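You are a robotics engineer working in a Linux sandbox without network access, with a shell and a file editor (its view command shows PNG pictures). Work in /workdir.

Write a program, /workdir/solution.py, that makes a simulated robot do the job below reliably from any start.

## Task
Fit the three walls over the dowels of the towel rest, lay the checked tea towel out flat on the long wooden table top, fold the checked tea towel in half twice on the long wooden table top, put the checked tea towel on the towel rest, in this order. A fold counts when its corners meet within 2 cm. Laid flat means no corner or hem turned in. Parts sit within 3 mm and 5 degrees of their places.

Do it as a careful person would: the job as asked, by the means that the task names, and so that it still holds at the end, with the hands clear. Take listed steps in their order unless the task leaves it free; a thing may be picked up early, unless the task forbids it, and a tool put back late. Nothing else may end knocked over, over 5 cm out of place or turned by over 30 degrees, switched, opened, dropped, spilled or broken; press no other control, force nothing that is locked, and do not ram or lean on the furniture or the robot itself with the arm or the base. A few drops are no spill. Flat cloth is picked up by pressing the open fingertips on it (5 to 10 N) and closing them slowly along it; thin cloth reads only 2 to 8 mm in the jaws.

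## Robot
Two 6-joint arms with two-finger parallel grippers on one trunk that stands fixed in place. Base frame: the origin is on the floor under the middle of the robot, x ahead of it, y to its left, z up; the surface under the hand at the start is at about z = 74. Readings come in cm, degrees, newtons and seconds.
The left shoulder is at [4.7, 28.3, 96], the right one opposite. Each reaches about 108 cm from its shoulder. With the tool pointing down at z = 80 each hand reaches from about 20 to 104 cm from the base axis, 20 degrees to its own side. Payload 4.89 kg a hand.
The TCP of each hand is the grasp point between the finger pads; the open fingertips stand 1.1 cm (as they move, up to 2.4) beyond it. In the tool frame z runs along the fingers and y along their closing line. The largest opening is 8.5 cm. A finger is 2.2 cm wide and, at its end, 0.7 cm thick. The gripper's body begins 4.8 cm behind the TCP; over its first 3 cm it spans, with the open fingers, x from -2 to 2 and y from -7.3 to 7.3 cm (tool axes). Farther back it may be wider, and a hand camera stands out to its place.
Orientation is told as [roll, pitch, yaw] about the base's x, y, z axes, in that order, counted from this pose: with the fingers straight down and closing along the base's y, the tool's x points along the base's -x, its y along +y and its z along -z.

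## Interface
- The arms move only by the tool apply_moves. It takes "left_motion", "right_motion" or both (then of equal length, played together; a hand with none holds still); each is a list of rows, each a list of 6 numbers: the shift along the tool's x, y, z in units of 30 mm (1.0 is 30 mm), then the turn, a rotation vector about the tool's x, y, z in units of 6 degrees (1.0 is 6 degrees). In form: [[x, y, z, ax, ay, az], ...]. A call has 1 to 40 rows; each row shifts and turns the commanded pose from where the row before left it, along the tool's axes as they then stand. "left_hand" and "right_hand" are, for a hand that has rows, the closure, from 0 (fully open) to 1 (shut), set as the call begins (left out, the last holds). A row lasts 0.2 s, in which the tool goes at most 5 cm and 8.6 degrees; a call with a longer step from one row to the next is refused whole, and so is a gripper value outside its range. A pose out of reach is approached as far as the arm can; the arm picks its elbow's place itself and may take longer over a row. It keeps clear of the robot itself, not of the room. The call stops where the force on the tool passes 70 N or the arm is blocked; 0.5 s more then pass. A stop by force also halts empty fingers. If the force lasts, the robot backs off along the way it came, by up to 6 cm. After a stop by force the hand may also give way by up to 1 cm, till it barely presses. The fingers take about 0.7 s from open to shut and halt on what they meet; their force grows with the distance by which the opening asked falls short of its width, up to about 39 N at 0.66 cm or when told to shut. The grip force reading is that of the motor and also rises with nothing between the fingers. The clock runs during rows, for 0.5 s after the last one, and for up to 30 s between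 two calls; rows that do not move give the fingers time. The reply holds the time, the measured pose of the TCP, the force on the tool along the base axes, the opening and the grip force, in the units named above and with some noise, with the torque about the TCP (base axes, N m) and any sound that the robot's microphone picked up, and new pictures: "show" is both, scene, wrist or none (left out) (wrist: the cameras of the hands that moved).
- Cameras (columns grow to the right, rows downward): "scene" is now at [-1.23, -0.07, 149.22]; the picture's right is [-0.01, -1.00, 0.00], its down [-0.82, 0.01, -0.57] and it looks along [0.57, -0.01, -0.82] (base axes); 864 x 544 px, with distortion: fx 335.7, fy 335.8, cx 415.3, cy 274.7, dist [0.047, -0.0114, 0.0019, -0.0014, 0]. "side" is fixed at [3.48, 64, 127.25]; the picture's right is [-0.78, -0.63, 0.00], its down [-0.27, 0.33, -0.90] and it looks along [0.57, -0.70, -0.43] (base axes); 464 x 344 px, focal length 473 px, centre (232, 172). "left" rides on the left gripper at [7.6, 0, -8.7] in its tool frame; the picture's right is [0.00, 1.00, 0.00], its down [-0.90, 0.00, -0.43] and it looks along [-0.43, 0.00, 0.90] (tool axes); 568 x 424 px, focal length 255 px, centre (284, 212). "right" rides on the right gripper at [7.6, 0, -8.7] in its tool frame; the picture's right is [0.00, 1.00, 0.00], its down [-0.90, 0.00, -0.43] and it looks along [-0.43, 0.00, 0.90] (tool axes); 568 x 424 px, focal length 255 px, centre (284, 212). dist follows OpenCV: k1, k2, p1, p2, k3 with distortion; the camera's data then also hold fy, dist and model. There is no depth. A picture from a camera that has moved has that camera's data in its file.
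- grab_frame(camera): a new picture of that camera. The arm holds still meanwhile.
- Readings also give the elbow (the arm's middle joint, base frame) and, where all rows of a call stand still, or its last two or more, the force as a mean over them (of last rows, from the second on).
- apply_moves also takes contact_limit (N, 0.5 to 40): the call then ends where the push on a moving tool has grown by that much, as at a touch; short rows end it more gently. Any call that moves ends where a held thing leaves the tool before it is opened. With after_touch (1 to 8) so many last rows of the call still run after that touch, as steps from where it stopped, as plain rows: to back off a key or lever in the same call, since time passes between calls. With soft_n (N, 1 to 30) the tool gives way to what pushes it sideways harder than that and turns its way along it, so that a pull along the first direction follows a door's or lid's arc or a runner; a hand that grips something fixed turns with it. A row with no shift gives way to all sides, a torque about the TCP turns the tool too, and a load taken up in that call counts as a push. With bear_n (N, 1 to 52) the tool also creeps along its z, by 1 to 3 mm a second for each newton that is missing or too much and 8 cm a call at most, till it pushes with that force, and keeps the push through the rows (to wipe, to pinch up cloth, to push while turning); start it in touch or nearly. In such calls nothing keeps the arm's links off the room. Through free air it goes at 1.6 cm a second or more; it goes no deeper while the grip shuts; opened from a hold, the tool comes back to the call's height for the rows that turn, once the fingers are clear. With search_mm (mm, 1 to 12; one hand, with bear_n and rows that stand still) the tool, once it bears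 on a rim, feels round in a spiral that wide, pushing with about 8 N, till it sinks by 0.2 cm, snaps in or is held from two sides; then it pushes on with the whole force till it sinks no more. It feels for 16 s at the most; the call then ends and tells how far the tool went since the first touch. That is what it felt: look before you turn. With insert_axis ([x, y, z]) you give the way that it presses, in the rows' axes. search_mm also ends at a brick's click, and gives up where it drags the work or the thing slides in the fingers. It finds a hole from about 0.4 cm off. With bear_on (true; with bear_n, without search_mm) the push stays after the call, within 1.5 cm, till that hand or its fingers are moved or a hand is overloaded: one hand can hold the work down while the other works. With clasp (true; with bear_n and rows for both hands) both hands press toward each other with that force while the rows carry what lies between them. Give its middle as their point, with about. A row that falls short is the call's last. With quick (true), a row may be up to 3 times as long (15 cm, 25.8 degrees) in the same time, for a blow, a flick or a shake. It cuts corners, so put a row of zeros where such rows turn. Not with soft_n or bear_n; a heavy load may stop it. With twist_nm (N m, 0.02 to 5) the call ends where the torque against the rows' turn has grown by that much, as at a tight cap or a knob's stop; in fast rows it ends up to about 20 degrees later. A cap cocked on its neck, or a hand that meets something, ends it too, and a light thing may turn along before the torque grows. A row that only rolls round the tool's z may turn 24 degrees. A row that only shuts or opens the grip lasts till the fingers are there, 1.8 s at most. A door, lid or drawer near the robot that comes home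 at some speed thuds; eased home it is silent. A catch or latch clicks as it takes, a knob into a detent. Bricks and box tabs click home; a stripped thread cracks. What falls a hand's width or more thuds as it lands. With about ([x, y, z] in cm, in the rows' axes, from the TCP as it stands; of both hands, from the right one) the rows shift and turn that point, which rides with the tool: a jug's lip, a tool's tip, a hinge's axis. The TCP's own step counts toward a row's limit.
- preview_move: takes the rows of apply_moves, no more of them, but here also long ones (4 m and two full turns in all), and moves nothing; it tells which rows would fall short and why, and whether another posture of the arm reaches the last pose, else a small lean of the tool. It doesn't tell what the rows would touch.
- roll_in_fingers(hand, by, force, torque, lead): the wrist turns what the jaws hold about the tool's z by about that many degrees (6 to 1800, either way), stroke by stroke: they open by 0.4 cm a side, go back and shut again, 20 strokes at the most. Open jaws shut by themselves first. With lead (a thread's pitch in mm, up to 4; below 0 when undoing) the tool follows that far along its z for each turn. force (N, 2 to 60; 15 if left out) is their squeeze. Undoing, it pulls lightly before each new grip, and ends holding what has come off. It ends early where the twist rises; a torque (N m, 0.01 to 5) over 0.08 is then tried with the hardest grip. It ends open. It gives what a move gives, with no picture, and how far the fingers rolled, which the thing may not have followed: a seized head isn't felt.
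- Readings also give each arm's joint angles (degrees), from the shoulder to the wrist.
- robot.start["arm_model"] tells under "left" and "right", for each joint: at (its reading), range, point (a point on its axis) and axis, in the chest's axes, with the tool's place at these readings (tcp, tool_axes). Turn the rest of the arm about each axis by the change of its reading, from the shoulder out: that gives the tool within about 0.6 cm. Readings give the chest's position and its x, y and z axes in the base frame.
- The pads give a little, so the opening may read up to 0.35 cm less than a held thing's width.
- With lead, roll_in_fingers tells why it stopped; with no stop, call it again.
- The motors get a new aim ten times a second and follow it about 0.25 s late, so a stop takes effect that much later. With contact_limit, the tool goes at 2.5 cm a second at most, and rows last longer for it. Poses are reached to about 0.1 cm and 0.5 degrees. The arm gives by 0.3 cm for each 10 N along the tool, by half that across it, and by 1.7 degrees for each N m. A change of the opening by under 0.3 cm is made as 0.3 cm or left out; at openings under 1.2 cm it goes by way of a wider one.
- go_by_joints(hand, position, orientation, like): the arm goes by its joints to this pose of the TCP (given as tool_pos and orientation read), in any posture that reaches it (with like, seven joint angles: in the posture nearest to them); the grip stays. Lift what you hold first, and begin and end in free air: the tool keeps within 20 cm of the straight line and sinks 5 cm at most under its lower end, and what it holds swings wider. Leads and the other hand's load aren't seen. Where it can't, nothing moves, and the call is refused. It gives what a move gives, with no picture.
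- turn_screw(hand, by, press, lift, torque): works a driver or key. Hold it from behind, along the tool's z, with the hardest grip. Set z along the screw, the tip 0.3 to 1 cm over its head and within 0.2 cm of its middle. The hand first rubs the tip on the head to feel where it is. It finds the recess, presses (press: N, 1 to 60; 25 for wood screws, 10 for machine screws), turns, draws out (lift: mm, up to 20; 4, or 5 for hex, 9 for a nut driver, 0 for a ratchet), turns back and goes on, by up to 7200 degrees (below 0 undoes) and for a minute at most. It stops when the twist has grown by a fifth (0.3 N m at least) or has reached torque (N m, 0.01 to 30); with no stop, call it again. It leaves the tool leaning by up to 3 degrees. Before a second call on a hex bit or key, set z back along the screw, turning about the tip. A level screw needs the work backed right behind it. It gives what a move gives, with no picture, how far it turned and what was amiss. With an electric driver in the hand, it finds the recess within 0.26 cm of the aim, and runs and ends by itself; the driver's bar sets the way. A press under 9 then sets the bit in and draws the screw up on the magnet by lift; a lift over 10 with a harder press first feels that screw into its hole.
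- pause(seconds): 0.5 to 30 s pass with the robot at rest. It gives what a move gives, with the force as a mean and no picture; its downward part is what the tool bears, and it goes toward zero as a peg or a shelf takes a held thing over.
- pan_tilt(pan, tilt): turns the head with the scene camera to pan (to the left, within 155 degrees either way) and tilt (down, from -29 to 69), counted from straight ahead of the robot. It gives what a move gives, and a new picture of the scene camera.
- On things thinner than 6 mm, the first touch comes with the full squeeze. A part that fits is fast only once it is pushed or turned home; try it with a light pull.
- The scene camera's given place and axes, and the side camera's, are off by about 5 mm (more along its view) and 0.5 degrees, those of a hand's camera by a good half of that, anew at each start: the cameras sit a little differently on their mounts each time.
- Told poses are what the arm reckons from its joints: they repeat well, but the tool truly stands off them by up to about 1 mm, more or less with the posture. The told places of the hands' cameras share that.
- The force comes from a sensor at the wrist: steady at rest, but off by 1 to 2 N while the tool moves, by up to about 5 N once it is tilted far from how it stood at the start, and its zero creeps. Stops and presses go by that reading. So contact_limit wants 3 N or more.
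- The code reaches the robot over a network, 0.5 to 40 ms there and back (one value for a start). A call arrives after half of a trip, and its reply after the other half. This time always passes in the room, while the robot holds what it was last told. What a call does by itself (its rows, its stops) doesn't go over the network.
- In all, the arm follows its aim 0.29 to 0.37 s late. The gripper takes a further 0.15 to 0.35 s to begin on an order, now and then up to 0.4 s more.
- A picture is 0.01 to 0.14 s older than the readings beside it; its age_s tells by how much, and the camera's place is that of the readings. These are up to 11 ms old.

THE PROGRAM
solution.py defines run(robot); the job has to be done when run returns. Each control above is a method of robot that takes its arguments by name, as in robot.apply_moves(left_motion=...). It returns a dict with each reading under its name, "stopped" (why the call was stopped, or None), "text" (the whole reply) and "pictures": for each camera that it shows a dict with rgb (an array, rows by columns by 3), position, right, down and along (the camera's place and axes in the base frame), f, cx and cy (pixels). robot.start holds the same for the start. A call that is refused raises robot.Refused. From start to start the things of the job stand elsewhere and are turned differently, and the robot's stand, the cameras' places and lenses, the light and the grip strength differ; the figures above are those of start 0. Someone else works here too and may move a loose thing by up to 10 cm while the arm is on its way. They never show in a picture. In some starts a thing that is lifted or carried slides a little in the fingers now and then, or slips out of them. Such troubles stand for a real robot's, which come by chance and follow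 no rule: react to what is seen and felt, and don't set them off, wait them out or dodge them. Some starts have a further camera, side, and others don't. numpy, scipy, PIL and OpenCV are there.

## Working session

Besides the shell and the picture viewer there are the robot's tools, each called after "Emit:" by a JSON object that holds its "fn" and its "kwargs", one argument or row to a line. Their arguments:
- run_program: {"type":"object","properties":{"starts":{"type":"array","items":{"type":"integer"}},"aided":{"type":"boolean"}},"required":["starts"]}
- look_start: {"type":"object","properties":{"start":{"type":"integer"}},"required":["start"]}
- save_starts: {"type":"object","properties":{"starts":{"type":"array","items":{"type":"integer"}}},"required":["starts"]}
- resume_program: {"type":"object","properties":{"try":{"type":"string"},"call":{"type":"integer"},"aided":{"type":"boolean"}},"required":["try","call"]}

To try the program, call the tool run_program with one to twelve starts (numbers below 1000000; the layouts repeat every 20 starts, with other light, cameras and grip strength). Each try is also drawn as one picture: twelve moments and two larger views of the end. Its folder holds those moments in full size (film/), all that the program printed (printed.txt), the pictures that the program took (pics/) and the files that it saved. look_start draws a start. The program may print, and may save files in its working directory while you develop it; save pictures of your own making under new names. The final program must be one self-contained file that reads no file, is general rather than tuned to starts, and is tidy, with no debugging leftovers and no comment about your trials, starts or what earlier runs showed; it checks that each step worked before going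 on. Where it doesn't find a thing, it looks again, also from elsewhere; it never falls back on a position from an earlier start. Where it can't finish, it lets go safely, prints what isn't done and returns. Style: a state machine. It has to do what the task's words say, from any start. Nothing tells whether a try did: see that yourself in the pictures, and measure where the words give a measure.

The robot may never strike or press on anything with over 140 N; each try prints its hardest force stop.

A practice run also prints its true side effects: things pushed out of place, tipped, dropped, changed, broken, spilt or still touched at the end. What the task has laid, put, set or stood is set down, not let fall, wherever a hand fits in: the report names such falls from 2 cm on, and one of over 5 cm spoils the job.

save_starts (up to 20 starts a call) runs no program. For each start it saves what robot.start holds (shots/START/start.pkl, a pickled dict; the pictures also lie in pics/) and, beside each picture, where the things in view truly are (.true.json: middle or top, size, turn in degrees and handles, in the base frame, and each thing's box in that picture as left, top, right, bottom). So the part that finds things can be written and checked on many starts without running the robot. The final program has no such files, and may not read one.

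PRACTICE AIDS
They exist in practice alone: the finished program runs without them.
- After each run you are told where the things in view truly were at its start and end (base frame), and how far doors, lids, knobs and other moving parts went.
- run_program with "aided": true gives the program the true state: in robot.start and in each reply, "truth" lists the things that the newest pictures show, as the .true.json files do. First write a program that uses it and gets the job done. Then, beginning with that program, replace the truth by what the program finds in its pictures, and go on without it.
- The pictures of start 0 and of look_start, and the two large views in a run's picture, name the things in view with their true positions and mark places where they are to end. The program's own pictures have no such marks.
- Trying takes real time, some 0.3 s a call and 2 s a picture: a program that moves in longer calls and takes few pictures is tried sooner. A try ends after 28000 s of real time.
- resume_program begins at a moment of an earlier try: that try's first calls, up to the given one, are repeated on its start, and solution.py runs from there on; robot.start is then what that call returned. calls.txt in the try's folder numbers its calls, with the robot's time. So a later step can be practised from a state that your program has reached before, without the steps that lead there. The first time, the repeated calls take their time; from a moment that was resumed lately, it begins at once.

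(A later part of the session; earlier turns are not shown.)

View /workdir/v/a.png

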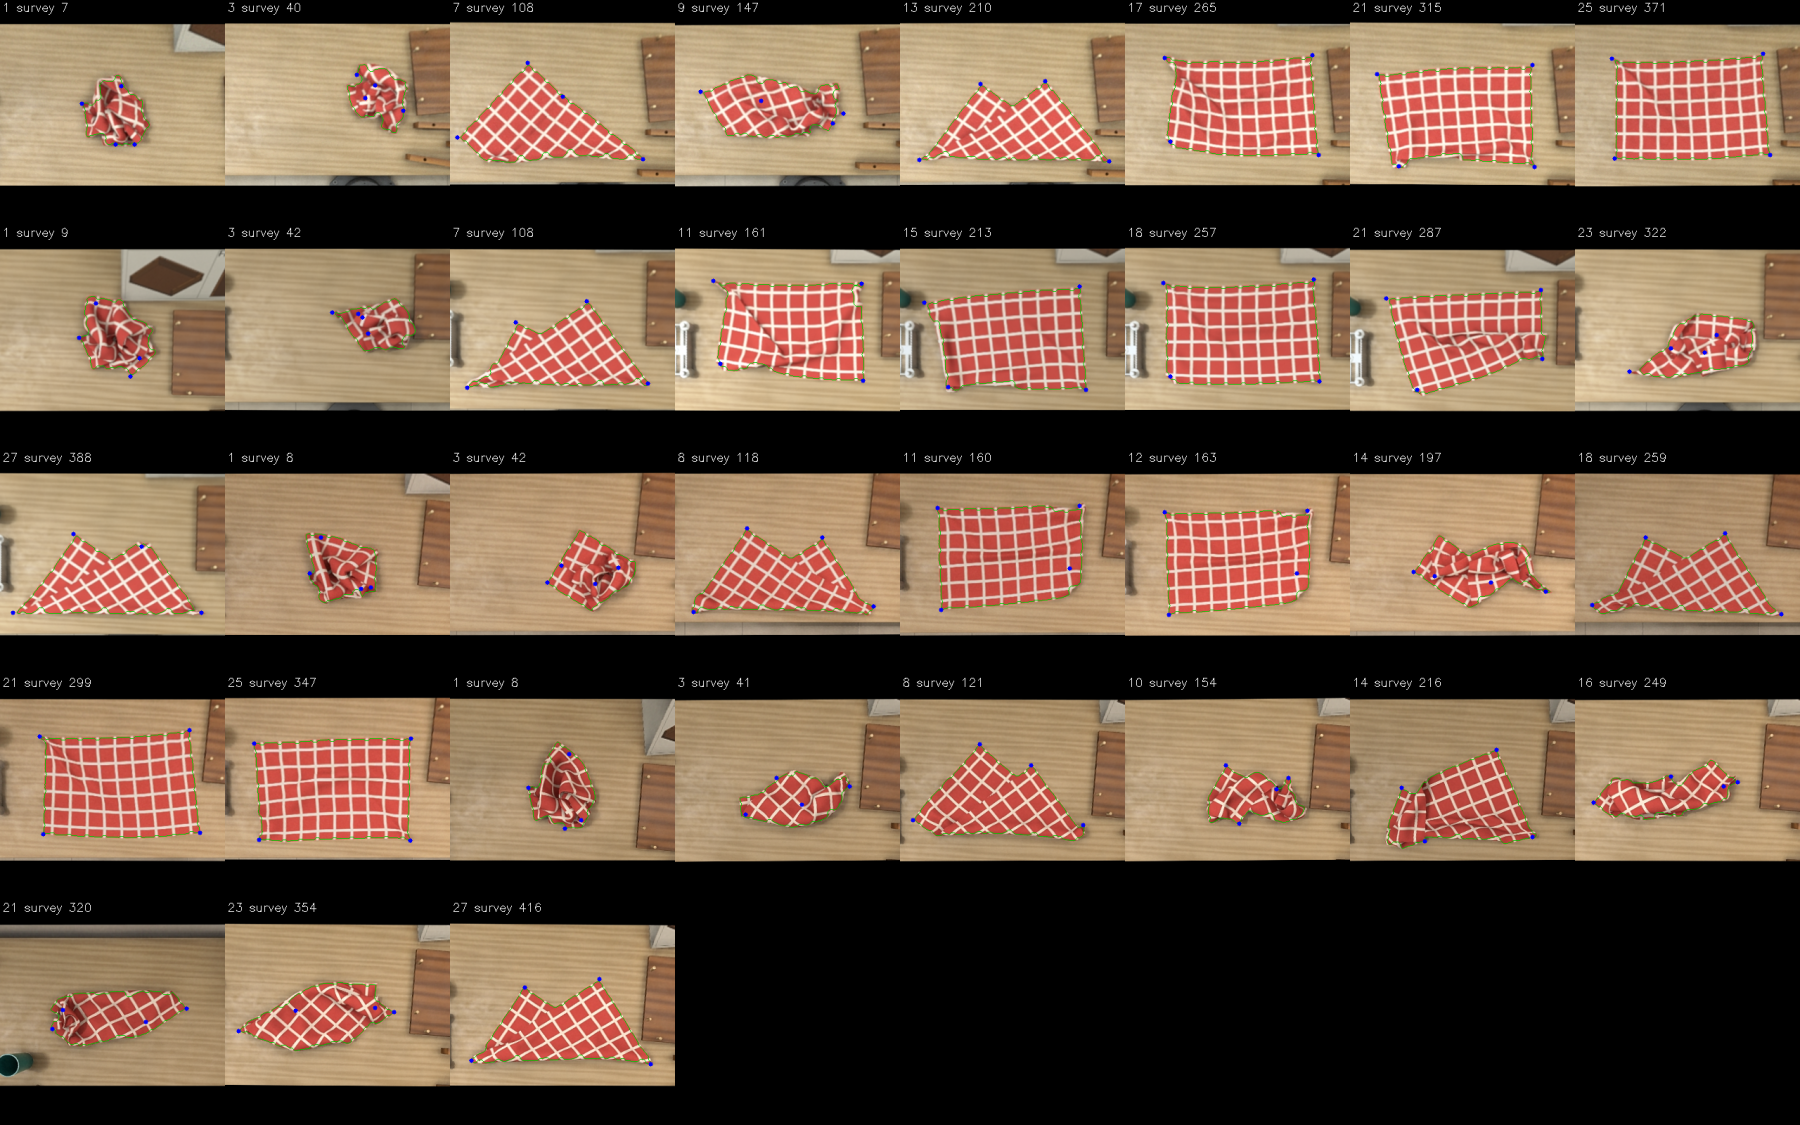

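```bash
cd /workdir; grep -v "^      " runs/031_start16/trace.txt | tail -9 | cut -c1-280; echo; for s in 0 1 6 10 13 16; do grep -v "^      " runs/031_start$s/trace.txt | python3 -c "
import sys,re
L=sys.stdin.read().split('\n')
for i,l in enumerate(L):
    if 'bear_n' in l and \"_hand': 1.0\" in l:
        t=float(l.split()[0]); t0=float(L[i-1].split()[0])
        def parts(l): return {m[0]:(float(m[1].split()[2]),m[2].split()[2],m[3],m[4]) for m in re.findall(r' ([lr]) \[([^\]]*)\] F\[([^\]]*)\] w([\d.]+) g(\d+)',l)}
        b={}
        for k in (4,3,2,1): b.update(parts(L[i-k]))
        a=parts(l); c=parts(L[i+1])
        print($s,'%.0f dt %.1f'%(t,t-t0),*['| %s z%.2f F%s w%s -> z%.2f F%s w%s g%s -> w%s g%s'%(h,b[h][0],b[h][1],b[h][2],*a[h],*c[h][2:]) for h in a],'STOP' if '70 N' in l else '')
"; done
```

```text
416.3 apply_moves [16] {'left_hand': 0.0} l [ 46.94  15.31 117.33  -0.2    0.3    0.1 ] F[-1.   0.  -0.9] w8.52 g0  
421.0 apply_moves [19, 19] {'left_hand': 0.0, 'right_hand': 0.0} l [ 33.89  39.43  88.37 104.    -0.19  -0.05] F[-0.1 -0.4 -0.3] w8.52 g0 r [ 54.01   5.64  88.55 -10.4    0.3   -0.05] F[-0.2  0.6  0.5] w8.49 g0  
422.9 apply_moves [6, 6] {'left_hand': 0.45882352941176474, 'right_hand': 0.45882352941176474} l [ 33.78  39.42  77.7  105.4   -0.07  -0.12] F[-0.3 -0.1 -0.3] w4.65 g0 r [ 54.23   5.33  77.72 -11.4    0.12   0.08] F[0.1 0.9 0.7] w4.59 g0  
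424.3 apply_moves [4, 4] {'bear_n': 7.0} l [ 33.82  39.42  76.86 105.4   -0.07  -0.12] F[-0.3 -0.1  0.1] w4.65 g0 r [ 54.22   5.34  76.67 -11.4    0.12   0.08] F[-0.2  0.7  0.2] w4.59 g0  
425.8 apply_moves [4, 4] {'bear_n': 7.0} l [ 33.82  39.43  76.14 105.4   -0.1   -0.03] F[-0.4 -0.3  4.5] w4.65 g1 r [ 54.24   5.35  76.31 -11.4    0.12   0.08] F[-1.7 -0.7  7.7] w4.65 g1  
427.4 apply_moves [1, 1] {'bear_n': 7.0, 'left_hand': 1.0, 'right_hand': 1.0} l [ 33.77  39.37  76.7  105.3   -0.36   0.94] F[-3.8 -1.   1.5] w0.21 g30 r [ 54.36   5.49  76.58 -11.3    0.29  -0.06] F[ 1.8  3.2 -0.3] w0.24 g12 stopped in row 1 (left hand): the force on the tool pa
428.0 apply_moves [2, 2] {'left_hand': 1.0, 'right_hand': 1.0} l [ 33.91  39.42  76.38 105.3   -0.05   0.19] F[-57.5 -23.  180.4] w0.21 g33 r [ 54.28   5.5   76.71 -11.3    0.27  -0.16] F[0.4 1.3 0.4] w0.24 g12 stopped in row 1 (left hand): the force on the tool passed its limit 
428.7 apply_moves [16, 16] {} l [ 33.83  39.39  76.44 105.4   -0.13   0.48] F[-0.3  0.4 -1.3] w0.21 g30 r [ 54.32   5.54  76.67 -11.3    0.18  -0.14] F[-1.1  0.2  0.4] w0.24 g12 stopped in row 1 (left hand): the force on the tool passed its limit at 70 N (the readings are from af
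429.4 apply_moves [3, 3] {} l [ 33.86  39.4   76.43 105.3   -0.18   0.26] F[-0.8 -0.4 -0.8] w0.21 g31 r [ 54.31   5.53  76.68 -11.3    0.2   -0.04] F[-0.5  0.2  0.3] w0.24 g11 stopped in row 2 (left hand): the force on the tool passed its limit at 70 N (the readings are from afte

0 22 dt 3.3 | l z76.41 F5.6 w5.04 -> z76.83 F9.9 w1.21 g38 -> w1.12 g34 
0 56 dt 5.7 | l z76.28 F6.7 w4.64 -> z76.52 F8.3 w0.24 g13 -> w0.24 g12 
0 79 dt 2.7 | r z76.28 F8.3 w4.64 -> z76.52 F7. w0.24 g32 -> w0.24 g32 
0 126 dt 5.7 | l z76.05 F6.4 w5.04 -> z76.39 F5.9 w0.33 g6 -> w0.33 g6 
0 159 dt 2.5 | l z76.27 F7.3 w4.64 -> z76.53 F7.4 w0.24 g39 -> w0.20 g39 
0 183 dt 2.4 | r z76.29 F8.2 w4.69 -> z76.54 F8.3 w0.24 g39 -> w0.24 g39 
0 225 dt 2.0 | l z76.14 F9.9 w4.69 -> z76.42 F0.5 w0.29 g38 -> w0.29 g38 | r z76.28 F8.7 w4.69 -> z76.59 F0.1 w0.00 g0 -> w0.00 g0 STOP
0 238 dt 5.6 | r z76.14 F9.4 w5.37 -> z76.55 F7.9 w0.24 g16 -> w0.24 g17 
0 276 dt 2.5 | l z76.36 F9.1 w4.25 -> z76.57 F4. w0.00 g32 -> w0.00 g32 | r z76.34 F9.3 w4.29 -> z76.55 F5.1 w0.20 g39 -> w0.20 g39 
0 290 dt 5.6 | l z76.25 F6.3 w4.93 -> z76.58 F2.4 w0.29 g7 -> w0.24 g6 
0 331 dt 5.6 | l z76.31 F9.4 w4.20 -> z76.51 F6.9 w0.24 g12 -> w0.24 g12 | r z76.36 F7.6 w4.29 -> z76.54 F6. w0.00 g31 -> w0.00 g31 
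0 344 dt 5.7 | r z76.24 F8.3 w4.95 -> z76.55 F6.9 w0.20 g14 -> w0.20 g14 
0 386 dt 5.7 | l z76.33 F7.3 w4.29 -> z76.57 F2.4 w0.00 g31 -> w0.00 g32 | r z76.36 F8.4 w4.20 -> z76.58 F3.2 w0.24 g14 -> w0.24 g14 
0 401 dt 5.7 | l z76.23 F6.6 w4.93 -> z76.59 F1.6 w0.29 g8 -> w0.29 g8 
1 20 dt 2.6 | l z76.35 F6.3 w5.08 -> z76.68 F5.8 w0.35 g22 -> w0.33 g22 
1 53 dt 5.7 | l z76.32 F8.6 w4.65 -> z76.55 F7.1 w0.28 g6 -> w0.25 g5 
1 79 dt 5.6 | r z76.30 F8.3 w4.72 -> z76.55 F7.4 w0.33 g4 -> w0.28 g4 
1 121 dt 1.6 | l z76.17 F6.9 w4.67 -> z76.48 F33.2 w0.33 g5 -> w0.28 g22 | r z76.30 F8. w4.65 -> z76.63 F1.8 w0.88 g2 -> w0.20 g3 STOP
6 23 dt 5.7 | l z76.35 F6.8 w5.08 -> z76.65 F9. w0.48 g7 -> w0.48 g6 
6 54 dt 1.7 | l z76.23 F7.2 w4.69 -> z76.53 F7.1 w0.29 g44 -> w0.24 g44 
6 81 dt 5.7 | r z76.27 F9. w4.69 -> z76.56 F7.1 w0.29 g7 -> w0.24 g6 
6 122 dt 2.7 | l z76.15 F9.3 w4.64 -> z76.41 F6.1 w0.24 g44 -> w0.24 g43 | r z76.25 F8.8 w4.64 -> z76.53 F8.5 w0.00 g36 -> w0.00 g36 
6 136 dt 5.7 | r z76.13 F10. w5.39 -> z76.53 F6.3 w0.24 g15 -> w0.24 g15 
6 175 dt 5.7 | l z76.37 F11.1 w4.25 -> z76.62 F5.8 w0.15 g9 -> w0.00 g0 | r z76.33 F9.9 w4.25 -> z76.53 F6.7 w0.20 g44 -> w0.20 g44 
6 188 dt 5.7 | l z76.27 F8.6 w4.93 -> z76.60 F8.5 w0.29 g11 -> w0.24 g10 
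6 229 dt 5.7 | l z76.35 F8.3 w4.29 -> z76.58 F6.6 w0.20 g44 -> w0.20 g44 | r z76.32 F8.3 w4.25 -> z76.52 F7.5 w0.24 g14 -> w0.24 g13 
6 270 dt 5.7 | l z76.39 F8. w4.20 -> z76.61 F2.1 w0.11 g2 -> w0.15 g2 | r z76.32 F12.7 w4.29 -> z76.54 F7.8 w0.15 g44 -> w0.15 g44 
6 302 dt 5.7 | l z76.26 F9. w5.04 -> z76.57 F6.8 w0.29 g12 -> w0.29 g12 
6 333 dt 2.1 | l z76.16 F4.8 w4.64 -> z76.41 F6.5 w0.24 g44 -> w0.24 g43 
6 360 dt 5.7 | r z76.11 F11. w4.64 -> z76.41 F8.4 w0.33 g13 -> w0.33 g12 
6 400 dt 1.4 | l z76.17 F6.3 w4.60 -> z76.51 F1.1 w0.29 g22 -> w0.29 g22 | r z76.29 F7. w4.64 -> z76.54 F18.2 w1.72 g0 -> w0.29 g0 STOP
10 22 dt 5.7 | l z76.25 F7.6 w5.08 -> z76.64 F6.9 w0.41 g6 -> w0.41 g6 
10 53 dt 2.8 | l z76.36 F7.8 w4.64 -> z76.63 F6.2 w0.00 g36 -> w0.00 g36 
10 64 dt 3.1 | l z76.25 F5.2 w5.32 -> z76.63 F7.5 w0.24 g14 -> w0.24 g14 
10 90 dt 5.6 | r z76.23 F8.3 w4.64 -> z76.49 F8.2 w0.24 g16 -> w0.24 g16 
10 133 dt 5.7 | l z76.39 F7.1 w4.64 -> z76.66 F6.5 w0.20 g45 -> w0.20 g45 | r z76.22 F6.5 w4.64 -> z76.36 F5.6 w0.32 g12 -> w0.32 g12 
10 178 dt 5.7 | l z76.31 F6.7 w5.03 -> z76.65 F8. w0.27 g8 -> w0.27 g8 
10 209 dt 3.1 | l z76.36 F8.6 w4.61 -> z76.62 F6.1 w0.20 g42 -> w0.20 g43 
10 231 dt 1.9 | r z76.11 F7.9 w4.67 -> z76.35 F7.6 w0.24 g34 -> w0.24 g35 
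10 273 dt 5.7 | l z76.21 F5.2 w4.64 -> z76.45 F5.6 w0.20 g45 -> w0.20 g45 | r z76.25 F7.5 w4.67 -> z76.50 F7.1 w0.24 g5 -> w0.24 g5 
10 310 dt 2.5 | l z76.43 F9.7 w4.28 -> z76.62 F6.5 w0.00 g36 -> w0.00 g36 | r z76.31 F8.9 w4.28 -> z76.51 F8.2 w0.20 g45 -> w0.20 g45 
10 321 dt 2.9 | l z76.29 F10.3 w4.96 -> z76.59 F8.5 w0.24 g18 -> w0.24 g17 
10 364 dt 5.6 | l z76.44 F7.3 w4.28 -> z76.64 F6.6 w0.27 g8 -> w0.27 g7 | r z76.32 F8.5 w4.20 -> z76.50 F7.3 w0.12 g2 -> w0.09 g0 
10 374 dt 2.7 | r z76.24 F7.1 w4.96 -> z76.48 F6.6 w0.12 g45 -> w0.12 g45 
13 19 dt 2.9 | l z76.26 F6.5 w5.08 -> z76.63 F5.6 w0.35 g38 -> w0.35 g38 
13 53 dt 5.7 | l z76.34 F6.8 w4.67 -> z76.55 F7.4 w0.00 g0 -> w0.00 g0 
13 63 dt 3.2 | l z76.18 F6.9 w5.37 -> z76.58 F7.7 w1.24 g37 -> w1.19 g36 
13 86 dt 2.3 | r z76.32 F7.4 w4.67 -> z76.56 F8.2 w0.00 g29 -> w0.00 g30 
13 96 dt 2.7 | r z76.17 F10. w5.40 -> z76.57 F6.4 w0.24 g37 -> w0.24 g38 
13 134 dt 2.5 | l z76.29 F8.9 w4.59 -> z76.52 F6.9 w0.19 g38 -> w0.19 g38 | r z76.17 F6.6 w4.59 -> z76.40 F8.6 w0.24 g38 -> w0.24 g38 
13 172 dt 3.1 | l z76.38 F8.1 w4.24 -> z76.54 F4.5 w0.00 g30 -> w0.00 g31 | r z76.37 F8.7 w4.29 -> z76.55 F6.3 w0.19 g38 -> w0.19 g38 
13 187 dt 5.7 | l z76.22 F8.8 w4.91 -> z76.58 F2.1 w0.27 g14 -> w0.27 g14 
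13 229 dt 5.7 | l z76.55 F8.6 w2.16 -> z76.56 F7.3 w0.27 g5 -> w0.27 g5 | r z76.58 F7.6 w2.19 -> z76.57 F7.6 w0.32 g6 -> w0.27 g4 
13 262 dt 1.8 | r z76.57 F8. w2.13 -> z76.57 F6.3 w0.32 g38 -> w0.32 g38 
13 306 dt 2.0 | l z76.82 F7.9 w2.19 -> z76.96 F7.5 w0.57 g26 -> w0.51 g24 | r z76.66 F7.7 w2.16 -> z76.71 F6.6 w0.43 g38 -> w0.41 g38 
16 22 dt 5.6 | l z76.19 F9.2 w5.13 -> z76.60 F7.5 w0.36 g7 -> w0.24 g5 
16 54 dt 2.7 | l z76.32 F8.1 w4.68 -> z76.63 F10.3 w0.00 g24 -> w0.00 g24 
16 67 dt 5.6 | l z76.20 F6.2 w5.37 -> z76.65 F9.9 w0.27 g11 -> w0.24 g10 
16 94 dt 5.7 | r z76.40 F4.7 w4.65 -> z76.66 F6.7 w0.24 g7 -> w0.21 g5 
16 135 dt 5.7 | l z76.19 F10.3 w5.07 -> z76.56 F6.8 w0.39 g4 -> w0.33 g30 
16 167 dt 2.8 | l z76.47 F6. w4.68 -> z76.77 F5.7 w0.33 g30 -> w0.33 g30 
16 191 dt 2.9 | r z76.29 F7.3 w4.68 -> z76.57 F6.3 w0.33 g30 -> w0.33 g30 
16 231 dt 5.7 | l z76.24 F9.5 w5.13 -> z76.57 F29.2 w0.21 g8 -> w0.21 g8 
16 260 dt 2.5 | l z76.28 F8.7 w4.65 -> z76.59 F1.2 w0.00 g24 -> w0.00 g24 
16 272 dt 2.6 | l z76.16 F6.3 w5.40 -> z76.57 F0.6 w0.24 g30 -> w0.24 g30 
16 298 dt 5.6 | r z76.29 F8.6 w4.65 -> z76.57 F6.8 w0.15 g8 -> w0.15 g8 
16 333 dt 2.4 | l z76.20 F7.9 w5.07 -> z76.52 F8.1 w0.24 g30 -> w0.24 g30 
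16 366 dt 1.7 | l z76.15 F6.2 w4.68 -> z76.42 F0.5 w0.24 g30 -> w0.24 g30 STOP
16 390 dt 2.6 | r z76.30 F7.3 w4.68 -> z76.56 F6.9 w0.24 g14 -> w0.24 g13 
16 427 dt 1.6 | l z76.14 F4.5 w4.65 -> z76.70 F1.5 w0.21 g30 -> w0.21 g33 | r z76.31 F7.7 w4.65 -> z76.58 F-0.3 w0.24 g12 -> w0.24 g12 STOP
```

```bash
cd /workdir; python3 -c "import mujoco" 2>&1 | tail -1; nproc; grep -n "" runs/031_start13/calls.txt | sed -n '80,125p' | cut -c1-150; grep -v "^      " runs/031_start13/trace.txt | awk '$1>185 && $1<252' | cut -c1-250
```

```text
2
80:80 160.8 s grab_frame
81:81 164.0 s apply_moves
82:82 164.0 s grab_frame
83:83 164.1 s grab_frame
84:84 166.0 s apply_moves
85:85 167.4 s apply_moves
86:86 168.9 s apply_moves
87:87 172.0 s apply_moves
88:88 173.1 s apply_moves
89:89 174.7 s apply_moves
90:90 174.8 s grab_frame
91:91 176.6 s apply_moves
92:92 178.1 s apply_moves
93:93 179.6 s apply_moves
94:94 181.0 s apply_moves
95:95 186.7 s apply_moves
96:96 187.8 s apply_moves
97:97 191.9 s apply_moves
98:98 193.7 s apply_moves
99:99 194.9 s apply_moves
100:100 194.9 s grab_frame
101:101 201.4 s apply_moves
102:102 203.1 s apply_moves
103:103 205.4 s apply_moves
104:104 208.5 s apply_moves
105:105 211.3 s apply_moves
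106:106 211.3 s grab_frame
107:107 215.5 s apply_moves
108:108 217.3 s apply_moves
109:109 218.8 s apply_moves
110:110 220.3 s apply_moves
111:111 221.8 s apply_moves
112:112 223.6 s apply_moves
113:113 229.3 s apply_moves
114:114 230.4 s apply_moves
115:115 234.2 s apply_moves
116:116 235.5 s apply_moves
117:117 235.5 s grab_frame
118:118 241.0 s apply_moves
119:119 242.5 s apply_moves
120:120 244.8 s apply_moves
121:121 247.9 s apply_moves
122:122 250.5 s apply_moves
123:123 250.5 s grab_frame
124:124 255.1 s apply_moves
125:125 256.9 s apply_moves
186.7 apply_moves [1] {'bear_n': 7.0, 'left_hand': 1.0} l [ 49.57  38.4   76.58 -39.4   -0.68  -0.35] F[ 0.3 -5.2  2.1] w0.27 g14  
187.8 apply_moves [2] {'left_hand': 1.0} l [ 49.49  38.39  78.28 -39.4   -0.54  -0.34] F[ 0.4 -4.8 -0.2] w0.27 g14  
191.9 apply_moves [17, 17] {} l [ 83.02  38.5  107.82 -45.1    0.57   0.14] F[-0.3  0.  -0.8] w0.24 g14 r [ 82.52   2.44 107.83  45.02   4.09 -11.21] F[-0.3  0.3  0.1] w0.19 g38  
193.7 apply_moves [22, 22] {'contact_limit': 3} l [ 83.08  40.45 107.85 -45.1    0.42   0.14] F[-0.5 -2.7  0.4] w0.27 g14 r [ 82.47   0.59 107.81  45.02   4.23 -11.21] F[-0.4  2.1 -0.4] w0.19 g38 stopped in row 7 (left hand): the force on the tool ch
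194.9 apply_moves [3, 3] {} l [ 83.08  40.45 107.86 -45.1    0.42   0.14] F[-0.6 -2.8  0. ] w0.27 g13 r [ 82.48   0.59 107.78  45.03   4.16 -11.14] F[-0.1  2.5  0. ] w0.19 g38  
201.4 apply_moves [29, 29] {} l [ 48.33  40.18  76.82 -45.1    0.     0.14] F[ 0.3 -0.2  0.4] w0.24 g13 r [48.43  1.24 76.83 44.9  -0.    0.  ] F[ 0.3  0.  -0.2] w0.19 g38  
203.1 apply_moves [1, 1] {'left_hand': 0.3529411764705882, 'right_hand': 0.3529411764705882} l [ 48.33  40.18  76.82 -45.1    0.     0.14] F[0.3 0.1 0.5] w5.43 g0 r [48.44  1.24 76.83 44.9  -0.    0.  ] F[ 0.1  0.  -0.2] w5.56 g0  
205.4 apply_moves [8, 8] {} l [ 48.31  40.13  90.83 -45.1    0.     0.14] F[0.1 0.  0.5] w5.43 g0 r [48.44  1.25 90.82 44.9  -0.    0.  ] F[ 0.1  0.  -0.2] w5.56 g0  
208.5 apply_moves [12] {'right_hand': 0.0} r [ 41.96 -32.01 108.44   0.1    0.3   -0.1 ] F[-0.3  0.4 -0.3] w8.53 g0  
211.3 apply_moves [11] {'left_hand': 0.0} l [ 62.38  20.76 117.44   0.1    0.    -0.4 ] F[-0.8  0.2  0.8] w8.53 g0  
215.5 apply_moves [17, 17] {'left_hand': 0.48235294117647054, 'right_hand': 0.48235294117647054} l [75.   21.65 86.39  1.1   0.09  0.3 ] F[-0.4  0.6  0.4] w4.43 g0 r [48.48 21.03 86.34  1.4  -0.1   0.2 ] F[ 0.3 -0.5  0.4] w4.40 g0  
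217.3 apply_moves [6, 6] {'right_hand': 0.48235294117647054, 'left_hand': 0.48235294117647054} l [75.02 21.63 77.22  1.6   0.1  -0.1 ] F[-0.3  0.3  0.8] w4.43 g0 r [48.38 20.98 77.29  1.4  -0.1   0.2 ] F[0.  0.2 0.5] w4.40 g0  
218.8 apply_moves [4, 4] {'bear_n': 7.0} l [74.97 21.65 76.35  1.6   0.1  -0.1 ] F[-0.6  0.7  2.5] w4.43 g0 r [48.41 20.97 76.37  1.4  -0.    0.1 ] F[-0.4 -0.9  4.2] w4.40 g1  
220.3 apply_moves [4] {'bear_n': 7.0} l [74.97 21.65 76.33  1.6   0.   -0.1 ] F[-1.5  1.1  7. ] w4.43 g0  
221.8 apply_moves [4] {'bear_n': 7.0} r [48.41 20.98 76.36  1.4  -0.    0.1 ] F[-1.2 -1.4  6.2] w4.40 g0  
223.6 apply_moves [1, 1] {'bear_n': 7.0, 'right_hand': 0.7411764705882353, 'left_hand': 0.7411764705882353} l [75.01 21.61 76.55  1.6   0.   -0.1 ] F[-2.1  1.2  8.6] w2.16 g1 r [48.47 21.02 76.58  1.4   0.41 -0.39] F[0.7 0.  7.6] w2.19 g2  
229.3 apply_moves [1, 1] {'bear_n': 7.0, 'right_hand': 1.0, 'left_hand': 1.0} l [75.   21.65 76.56  1.6   0.01 -0.4 ] F[-0.1  1.5  7.3] w0.27 g5 r [48.4  21.08 76.57  1.4   0.31 -0.39] F[-1.   0.4  7.6] w0.32 g6  
230.4 apply_moves [2, 2] {'right_hand': 1.0, 'left_hand': 1.0} l [75.01 21.64 78.27  1.6   0.01 -0.2 ] F[-0.2  0.1  0. ] w0.27 g5 r [48.42 20.96 78.2   1.4   0.11 -0.3 ] F[ 0.1 -0.3 -0.4] w0.27 g4  
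234.2 apply_moves [16, 16] {} l [75.72 30.27 99.45  0.3  -0.    0.3 ] F[-0.8  0.2 -0.6] w0.27 g5 r [49.21 30.27 99.36 -0.1  -0.2   0.1 ] F[ 0.2 -0.3 -0.5] w0.27 g5  
235.5 apply_moves [3, 3] {} l [75.73 30.25 99.43  0.2  -0.    0.3 ] F[-0.9  0.4 -0.8] w0.27 g5 r [49.23 30.26 99.37 -0.1  -0.2   0.1 ] F[-0.1 -0.4 -0.1] w0.27 g4  
241.0 apply_moves [24, 24] {} l [75.71  1.17 77.08 -0.3  -0.   -0.2 ] F[-0.5  0.8  0.9] w0.27 g5 r [49.11  1.24 77.01 -0.1   0.    0.2 ] F[0.1 0.6 0. ] w0.32 g5  
242.5 apply_moves [1, 1] {'left_hand': 0.6470588235294117, 'right_hand': 0.6470588235294117} l [75.7   1.17 77.08 -0.2  -0.   -0.2 ] F[-0.6  0.8  0.6] w3.00 g0 r [49.11  1.25 77.01 -0.1  -0.1   0.2 ] F[ 0.2  0.2 -0.3] w3.00 g0  
244.8 apply_moves [8, 8] {} l [75.7  -0.34 91.06 -0.3  -0.   -0.2 ] F[-0.6  0.7  0.2] w3.00 g0 r [49.05 -0.27 91.   -0.1   0.    0.1 ] F[ 0.4 -0.1 -0.1] w3.00 g0  
247.9 apply_moves [12] {'right_hand': 0.0} r [ 42.07 -32.06 108.3   -0.1    0.     0.1 ] F[ 0.4  0.  -0.5] w8.53 g0  
250.5 apply_moves [10] {'left_hand': 0.0} l [ 62.47  10.27 117.35   0.2   -0.3   -0.2 ] F[-0.3  0.9 -0.3] w8.53 g0  
```

```bash
cd /workdir; cat > solution.py <<'E'
import time
def run(robot):
    t=time.time()
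    robot.pause(seconds=4)
    print("%.0f %.0f"%(t%10000,time.time()%10000))
E
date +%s | cut -c7-
```

```text
7170
```

Emit:
{"fn": "resume_program", "kwargs": {
  "try": "031_start13",
  "call": 2,
  "aided": true
}}

```text
start 13: the program ran to its end; ended at 8 s after 1 calls; force stops 0; side effects: none; picture: runs/032_start13/film.png
truly, at the start (base frame, cm): towel rest middle [70.6, -21.3, 75.5], turned -91.0 degrees; long wall middle [53.7, -29.6, 75.8], turned 93.0 degrees; short wall middle [47.0, -26.0, 75.8], turned -92.0 degrees; short wall middle [41.9, -21.4, 75.8], turned -87.0 degrees; checked tea towel middle [70.8, 25.4, 76.2], its own corners [[69.4, 35.5, 75.1], [63.4, 18.5, 74.4], [68.0, 18.6, 77.5], [78.7, 29.9, 74.1]], 24% lying open; long wooden table top top [74.0, 5.0, 74.0], turned 90.0 degrees; towel rest top [69.7, -21.3, 75.2], turned -91.0 degrees; descaler box middle [64.5, -53.0, 75.4], turned 0.0 degrees; glove box middle [51.0, -53.0, 75.3], turned 0.0 degrees; scourer box middle [61.5, -61.5, 75.9], turned 0.0 degrees; sponge box middle [74.0, -60.5, 75.8], turned -90.0 degrees; dish soap box middle [49.0, -61.5, 75.5], turned 0.0 degrees
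truly, at the end (base frame, cm): towel rest middle [70.6, -21.3, 75.5], turned -91.0 degrees; long wall middle [53.7, -29.6, 75.8], turned 93.0 degrees; short wall middle [47.0, -26.0, 75.8], turned -92.0 degrees; short wall middle [41.9, -21.4, 75.8], turned -87.0 degrees; checked tea towel middle [70.8, 25.4, 76.2], its own corners [[69.4, 35.5, 75.1], [63.4, 18.5, 74.4], [68.0, 18.6, 77.5], [78.7, 29.9, 74.1]], 24% lying open; long wooden table top top [74.0, 5.0, 74.0], turned 90.0 degrees; towel rest top [69.7, -21.3, 75.2], turned -91.0 degrees; glove box middle [51.0, -53.0, 75.3], turned 0.0 degrees; glass tier middle [59.0, 69.8, 76.1], turned -90.0 degrees; dish soap box middle [49.0, -61.5, 75.5], turned 0.0 degrees
7260 7263
```

Emit:
{"fn": "resume_program", "kwargs": {
  "try": "031_start10",
  "call": 2,
  "aided": true
}}

```text
start 10: the program ran to its end; ended at 8 s after 1 calls; force stops 0; side effects: none; picture: runs/033_start10/film.png
truly, at the start (base frame, cm): towel rest middle [80.9, -15.0, 75.5], turned 84.0 degrees; long wall middle [62.3, -25.8, 75.8], turned -90.0 degrees; short wall middle [58.5, -27.5, 75.8], turned -89.0 degrees; short wall middle [52.4, -21.6, 75.8], turned -91.0 degrees; checked tea towel middle [73.9, 22.5, 76.0], its own corners [[74.0, 32.3, 76.0], [69.5, 17.6, 74.1], [70.0, 14.9, 77.4], [84.1, 29.0, 74.1]], 23% lying open; long wooden table top top [84.0, 5.0, 74.0], turned 90.0 degrees; towel rest top [81.8, -15.1, 75.2], turned 84.0 degrees; glove box middle [61.0, -53.0, 75.3], turned 0.0 degrees
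truly, at the end (base frame, cm): towel rest middle [80.9, -15.0, 75.5], turned 84.0 degrees; long wall middle [62.3, -25.8, 75.8], turned -90.0 degrees; short wall middle [58.5, -27.5, 75.8], turned -89.0 degrees; short wall middle [52.4, -21.6, 75.8], turned -91.0 degrees; checked tea towel middle [73.9, 22.5, 76.0], its own corners [[74.0, 32.3, 76.0], [69.5, 17.6, 74.1], [70.0, 14.9, 77.4], [84.1, 29.0, 74.1]], 23% lying open; long wooden table top top [84.0, 5.0, 74.0], turned 90.0 degrees; towel rest top [81.8, -15.1, 75.2], turned 84.0 degrees; glove box middle [61.0, -53.0, 75.3], turned 0.0 degrees
7319 7324
```

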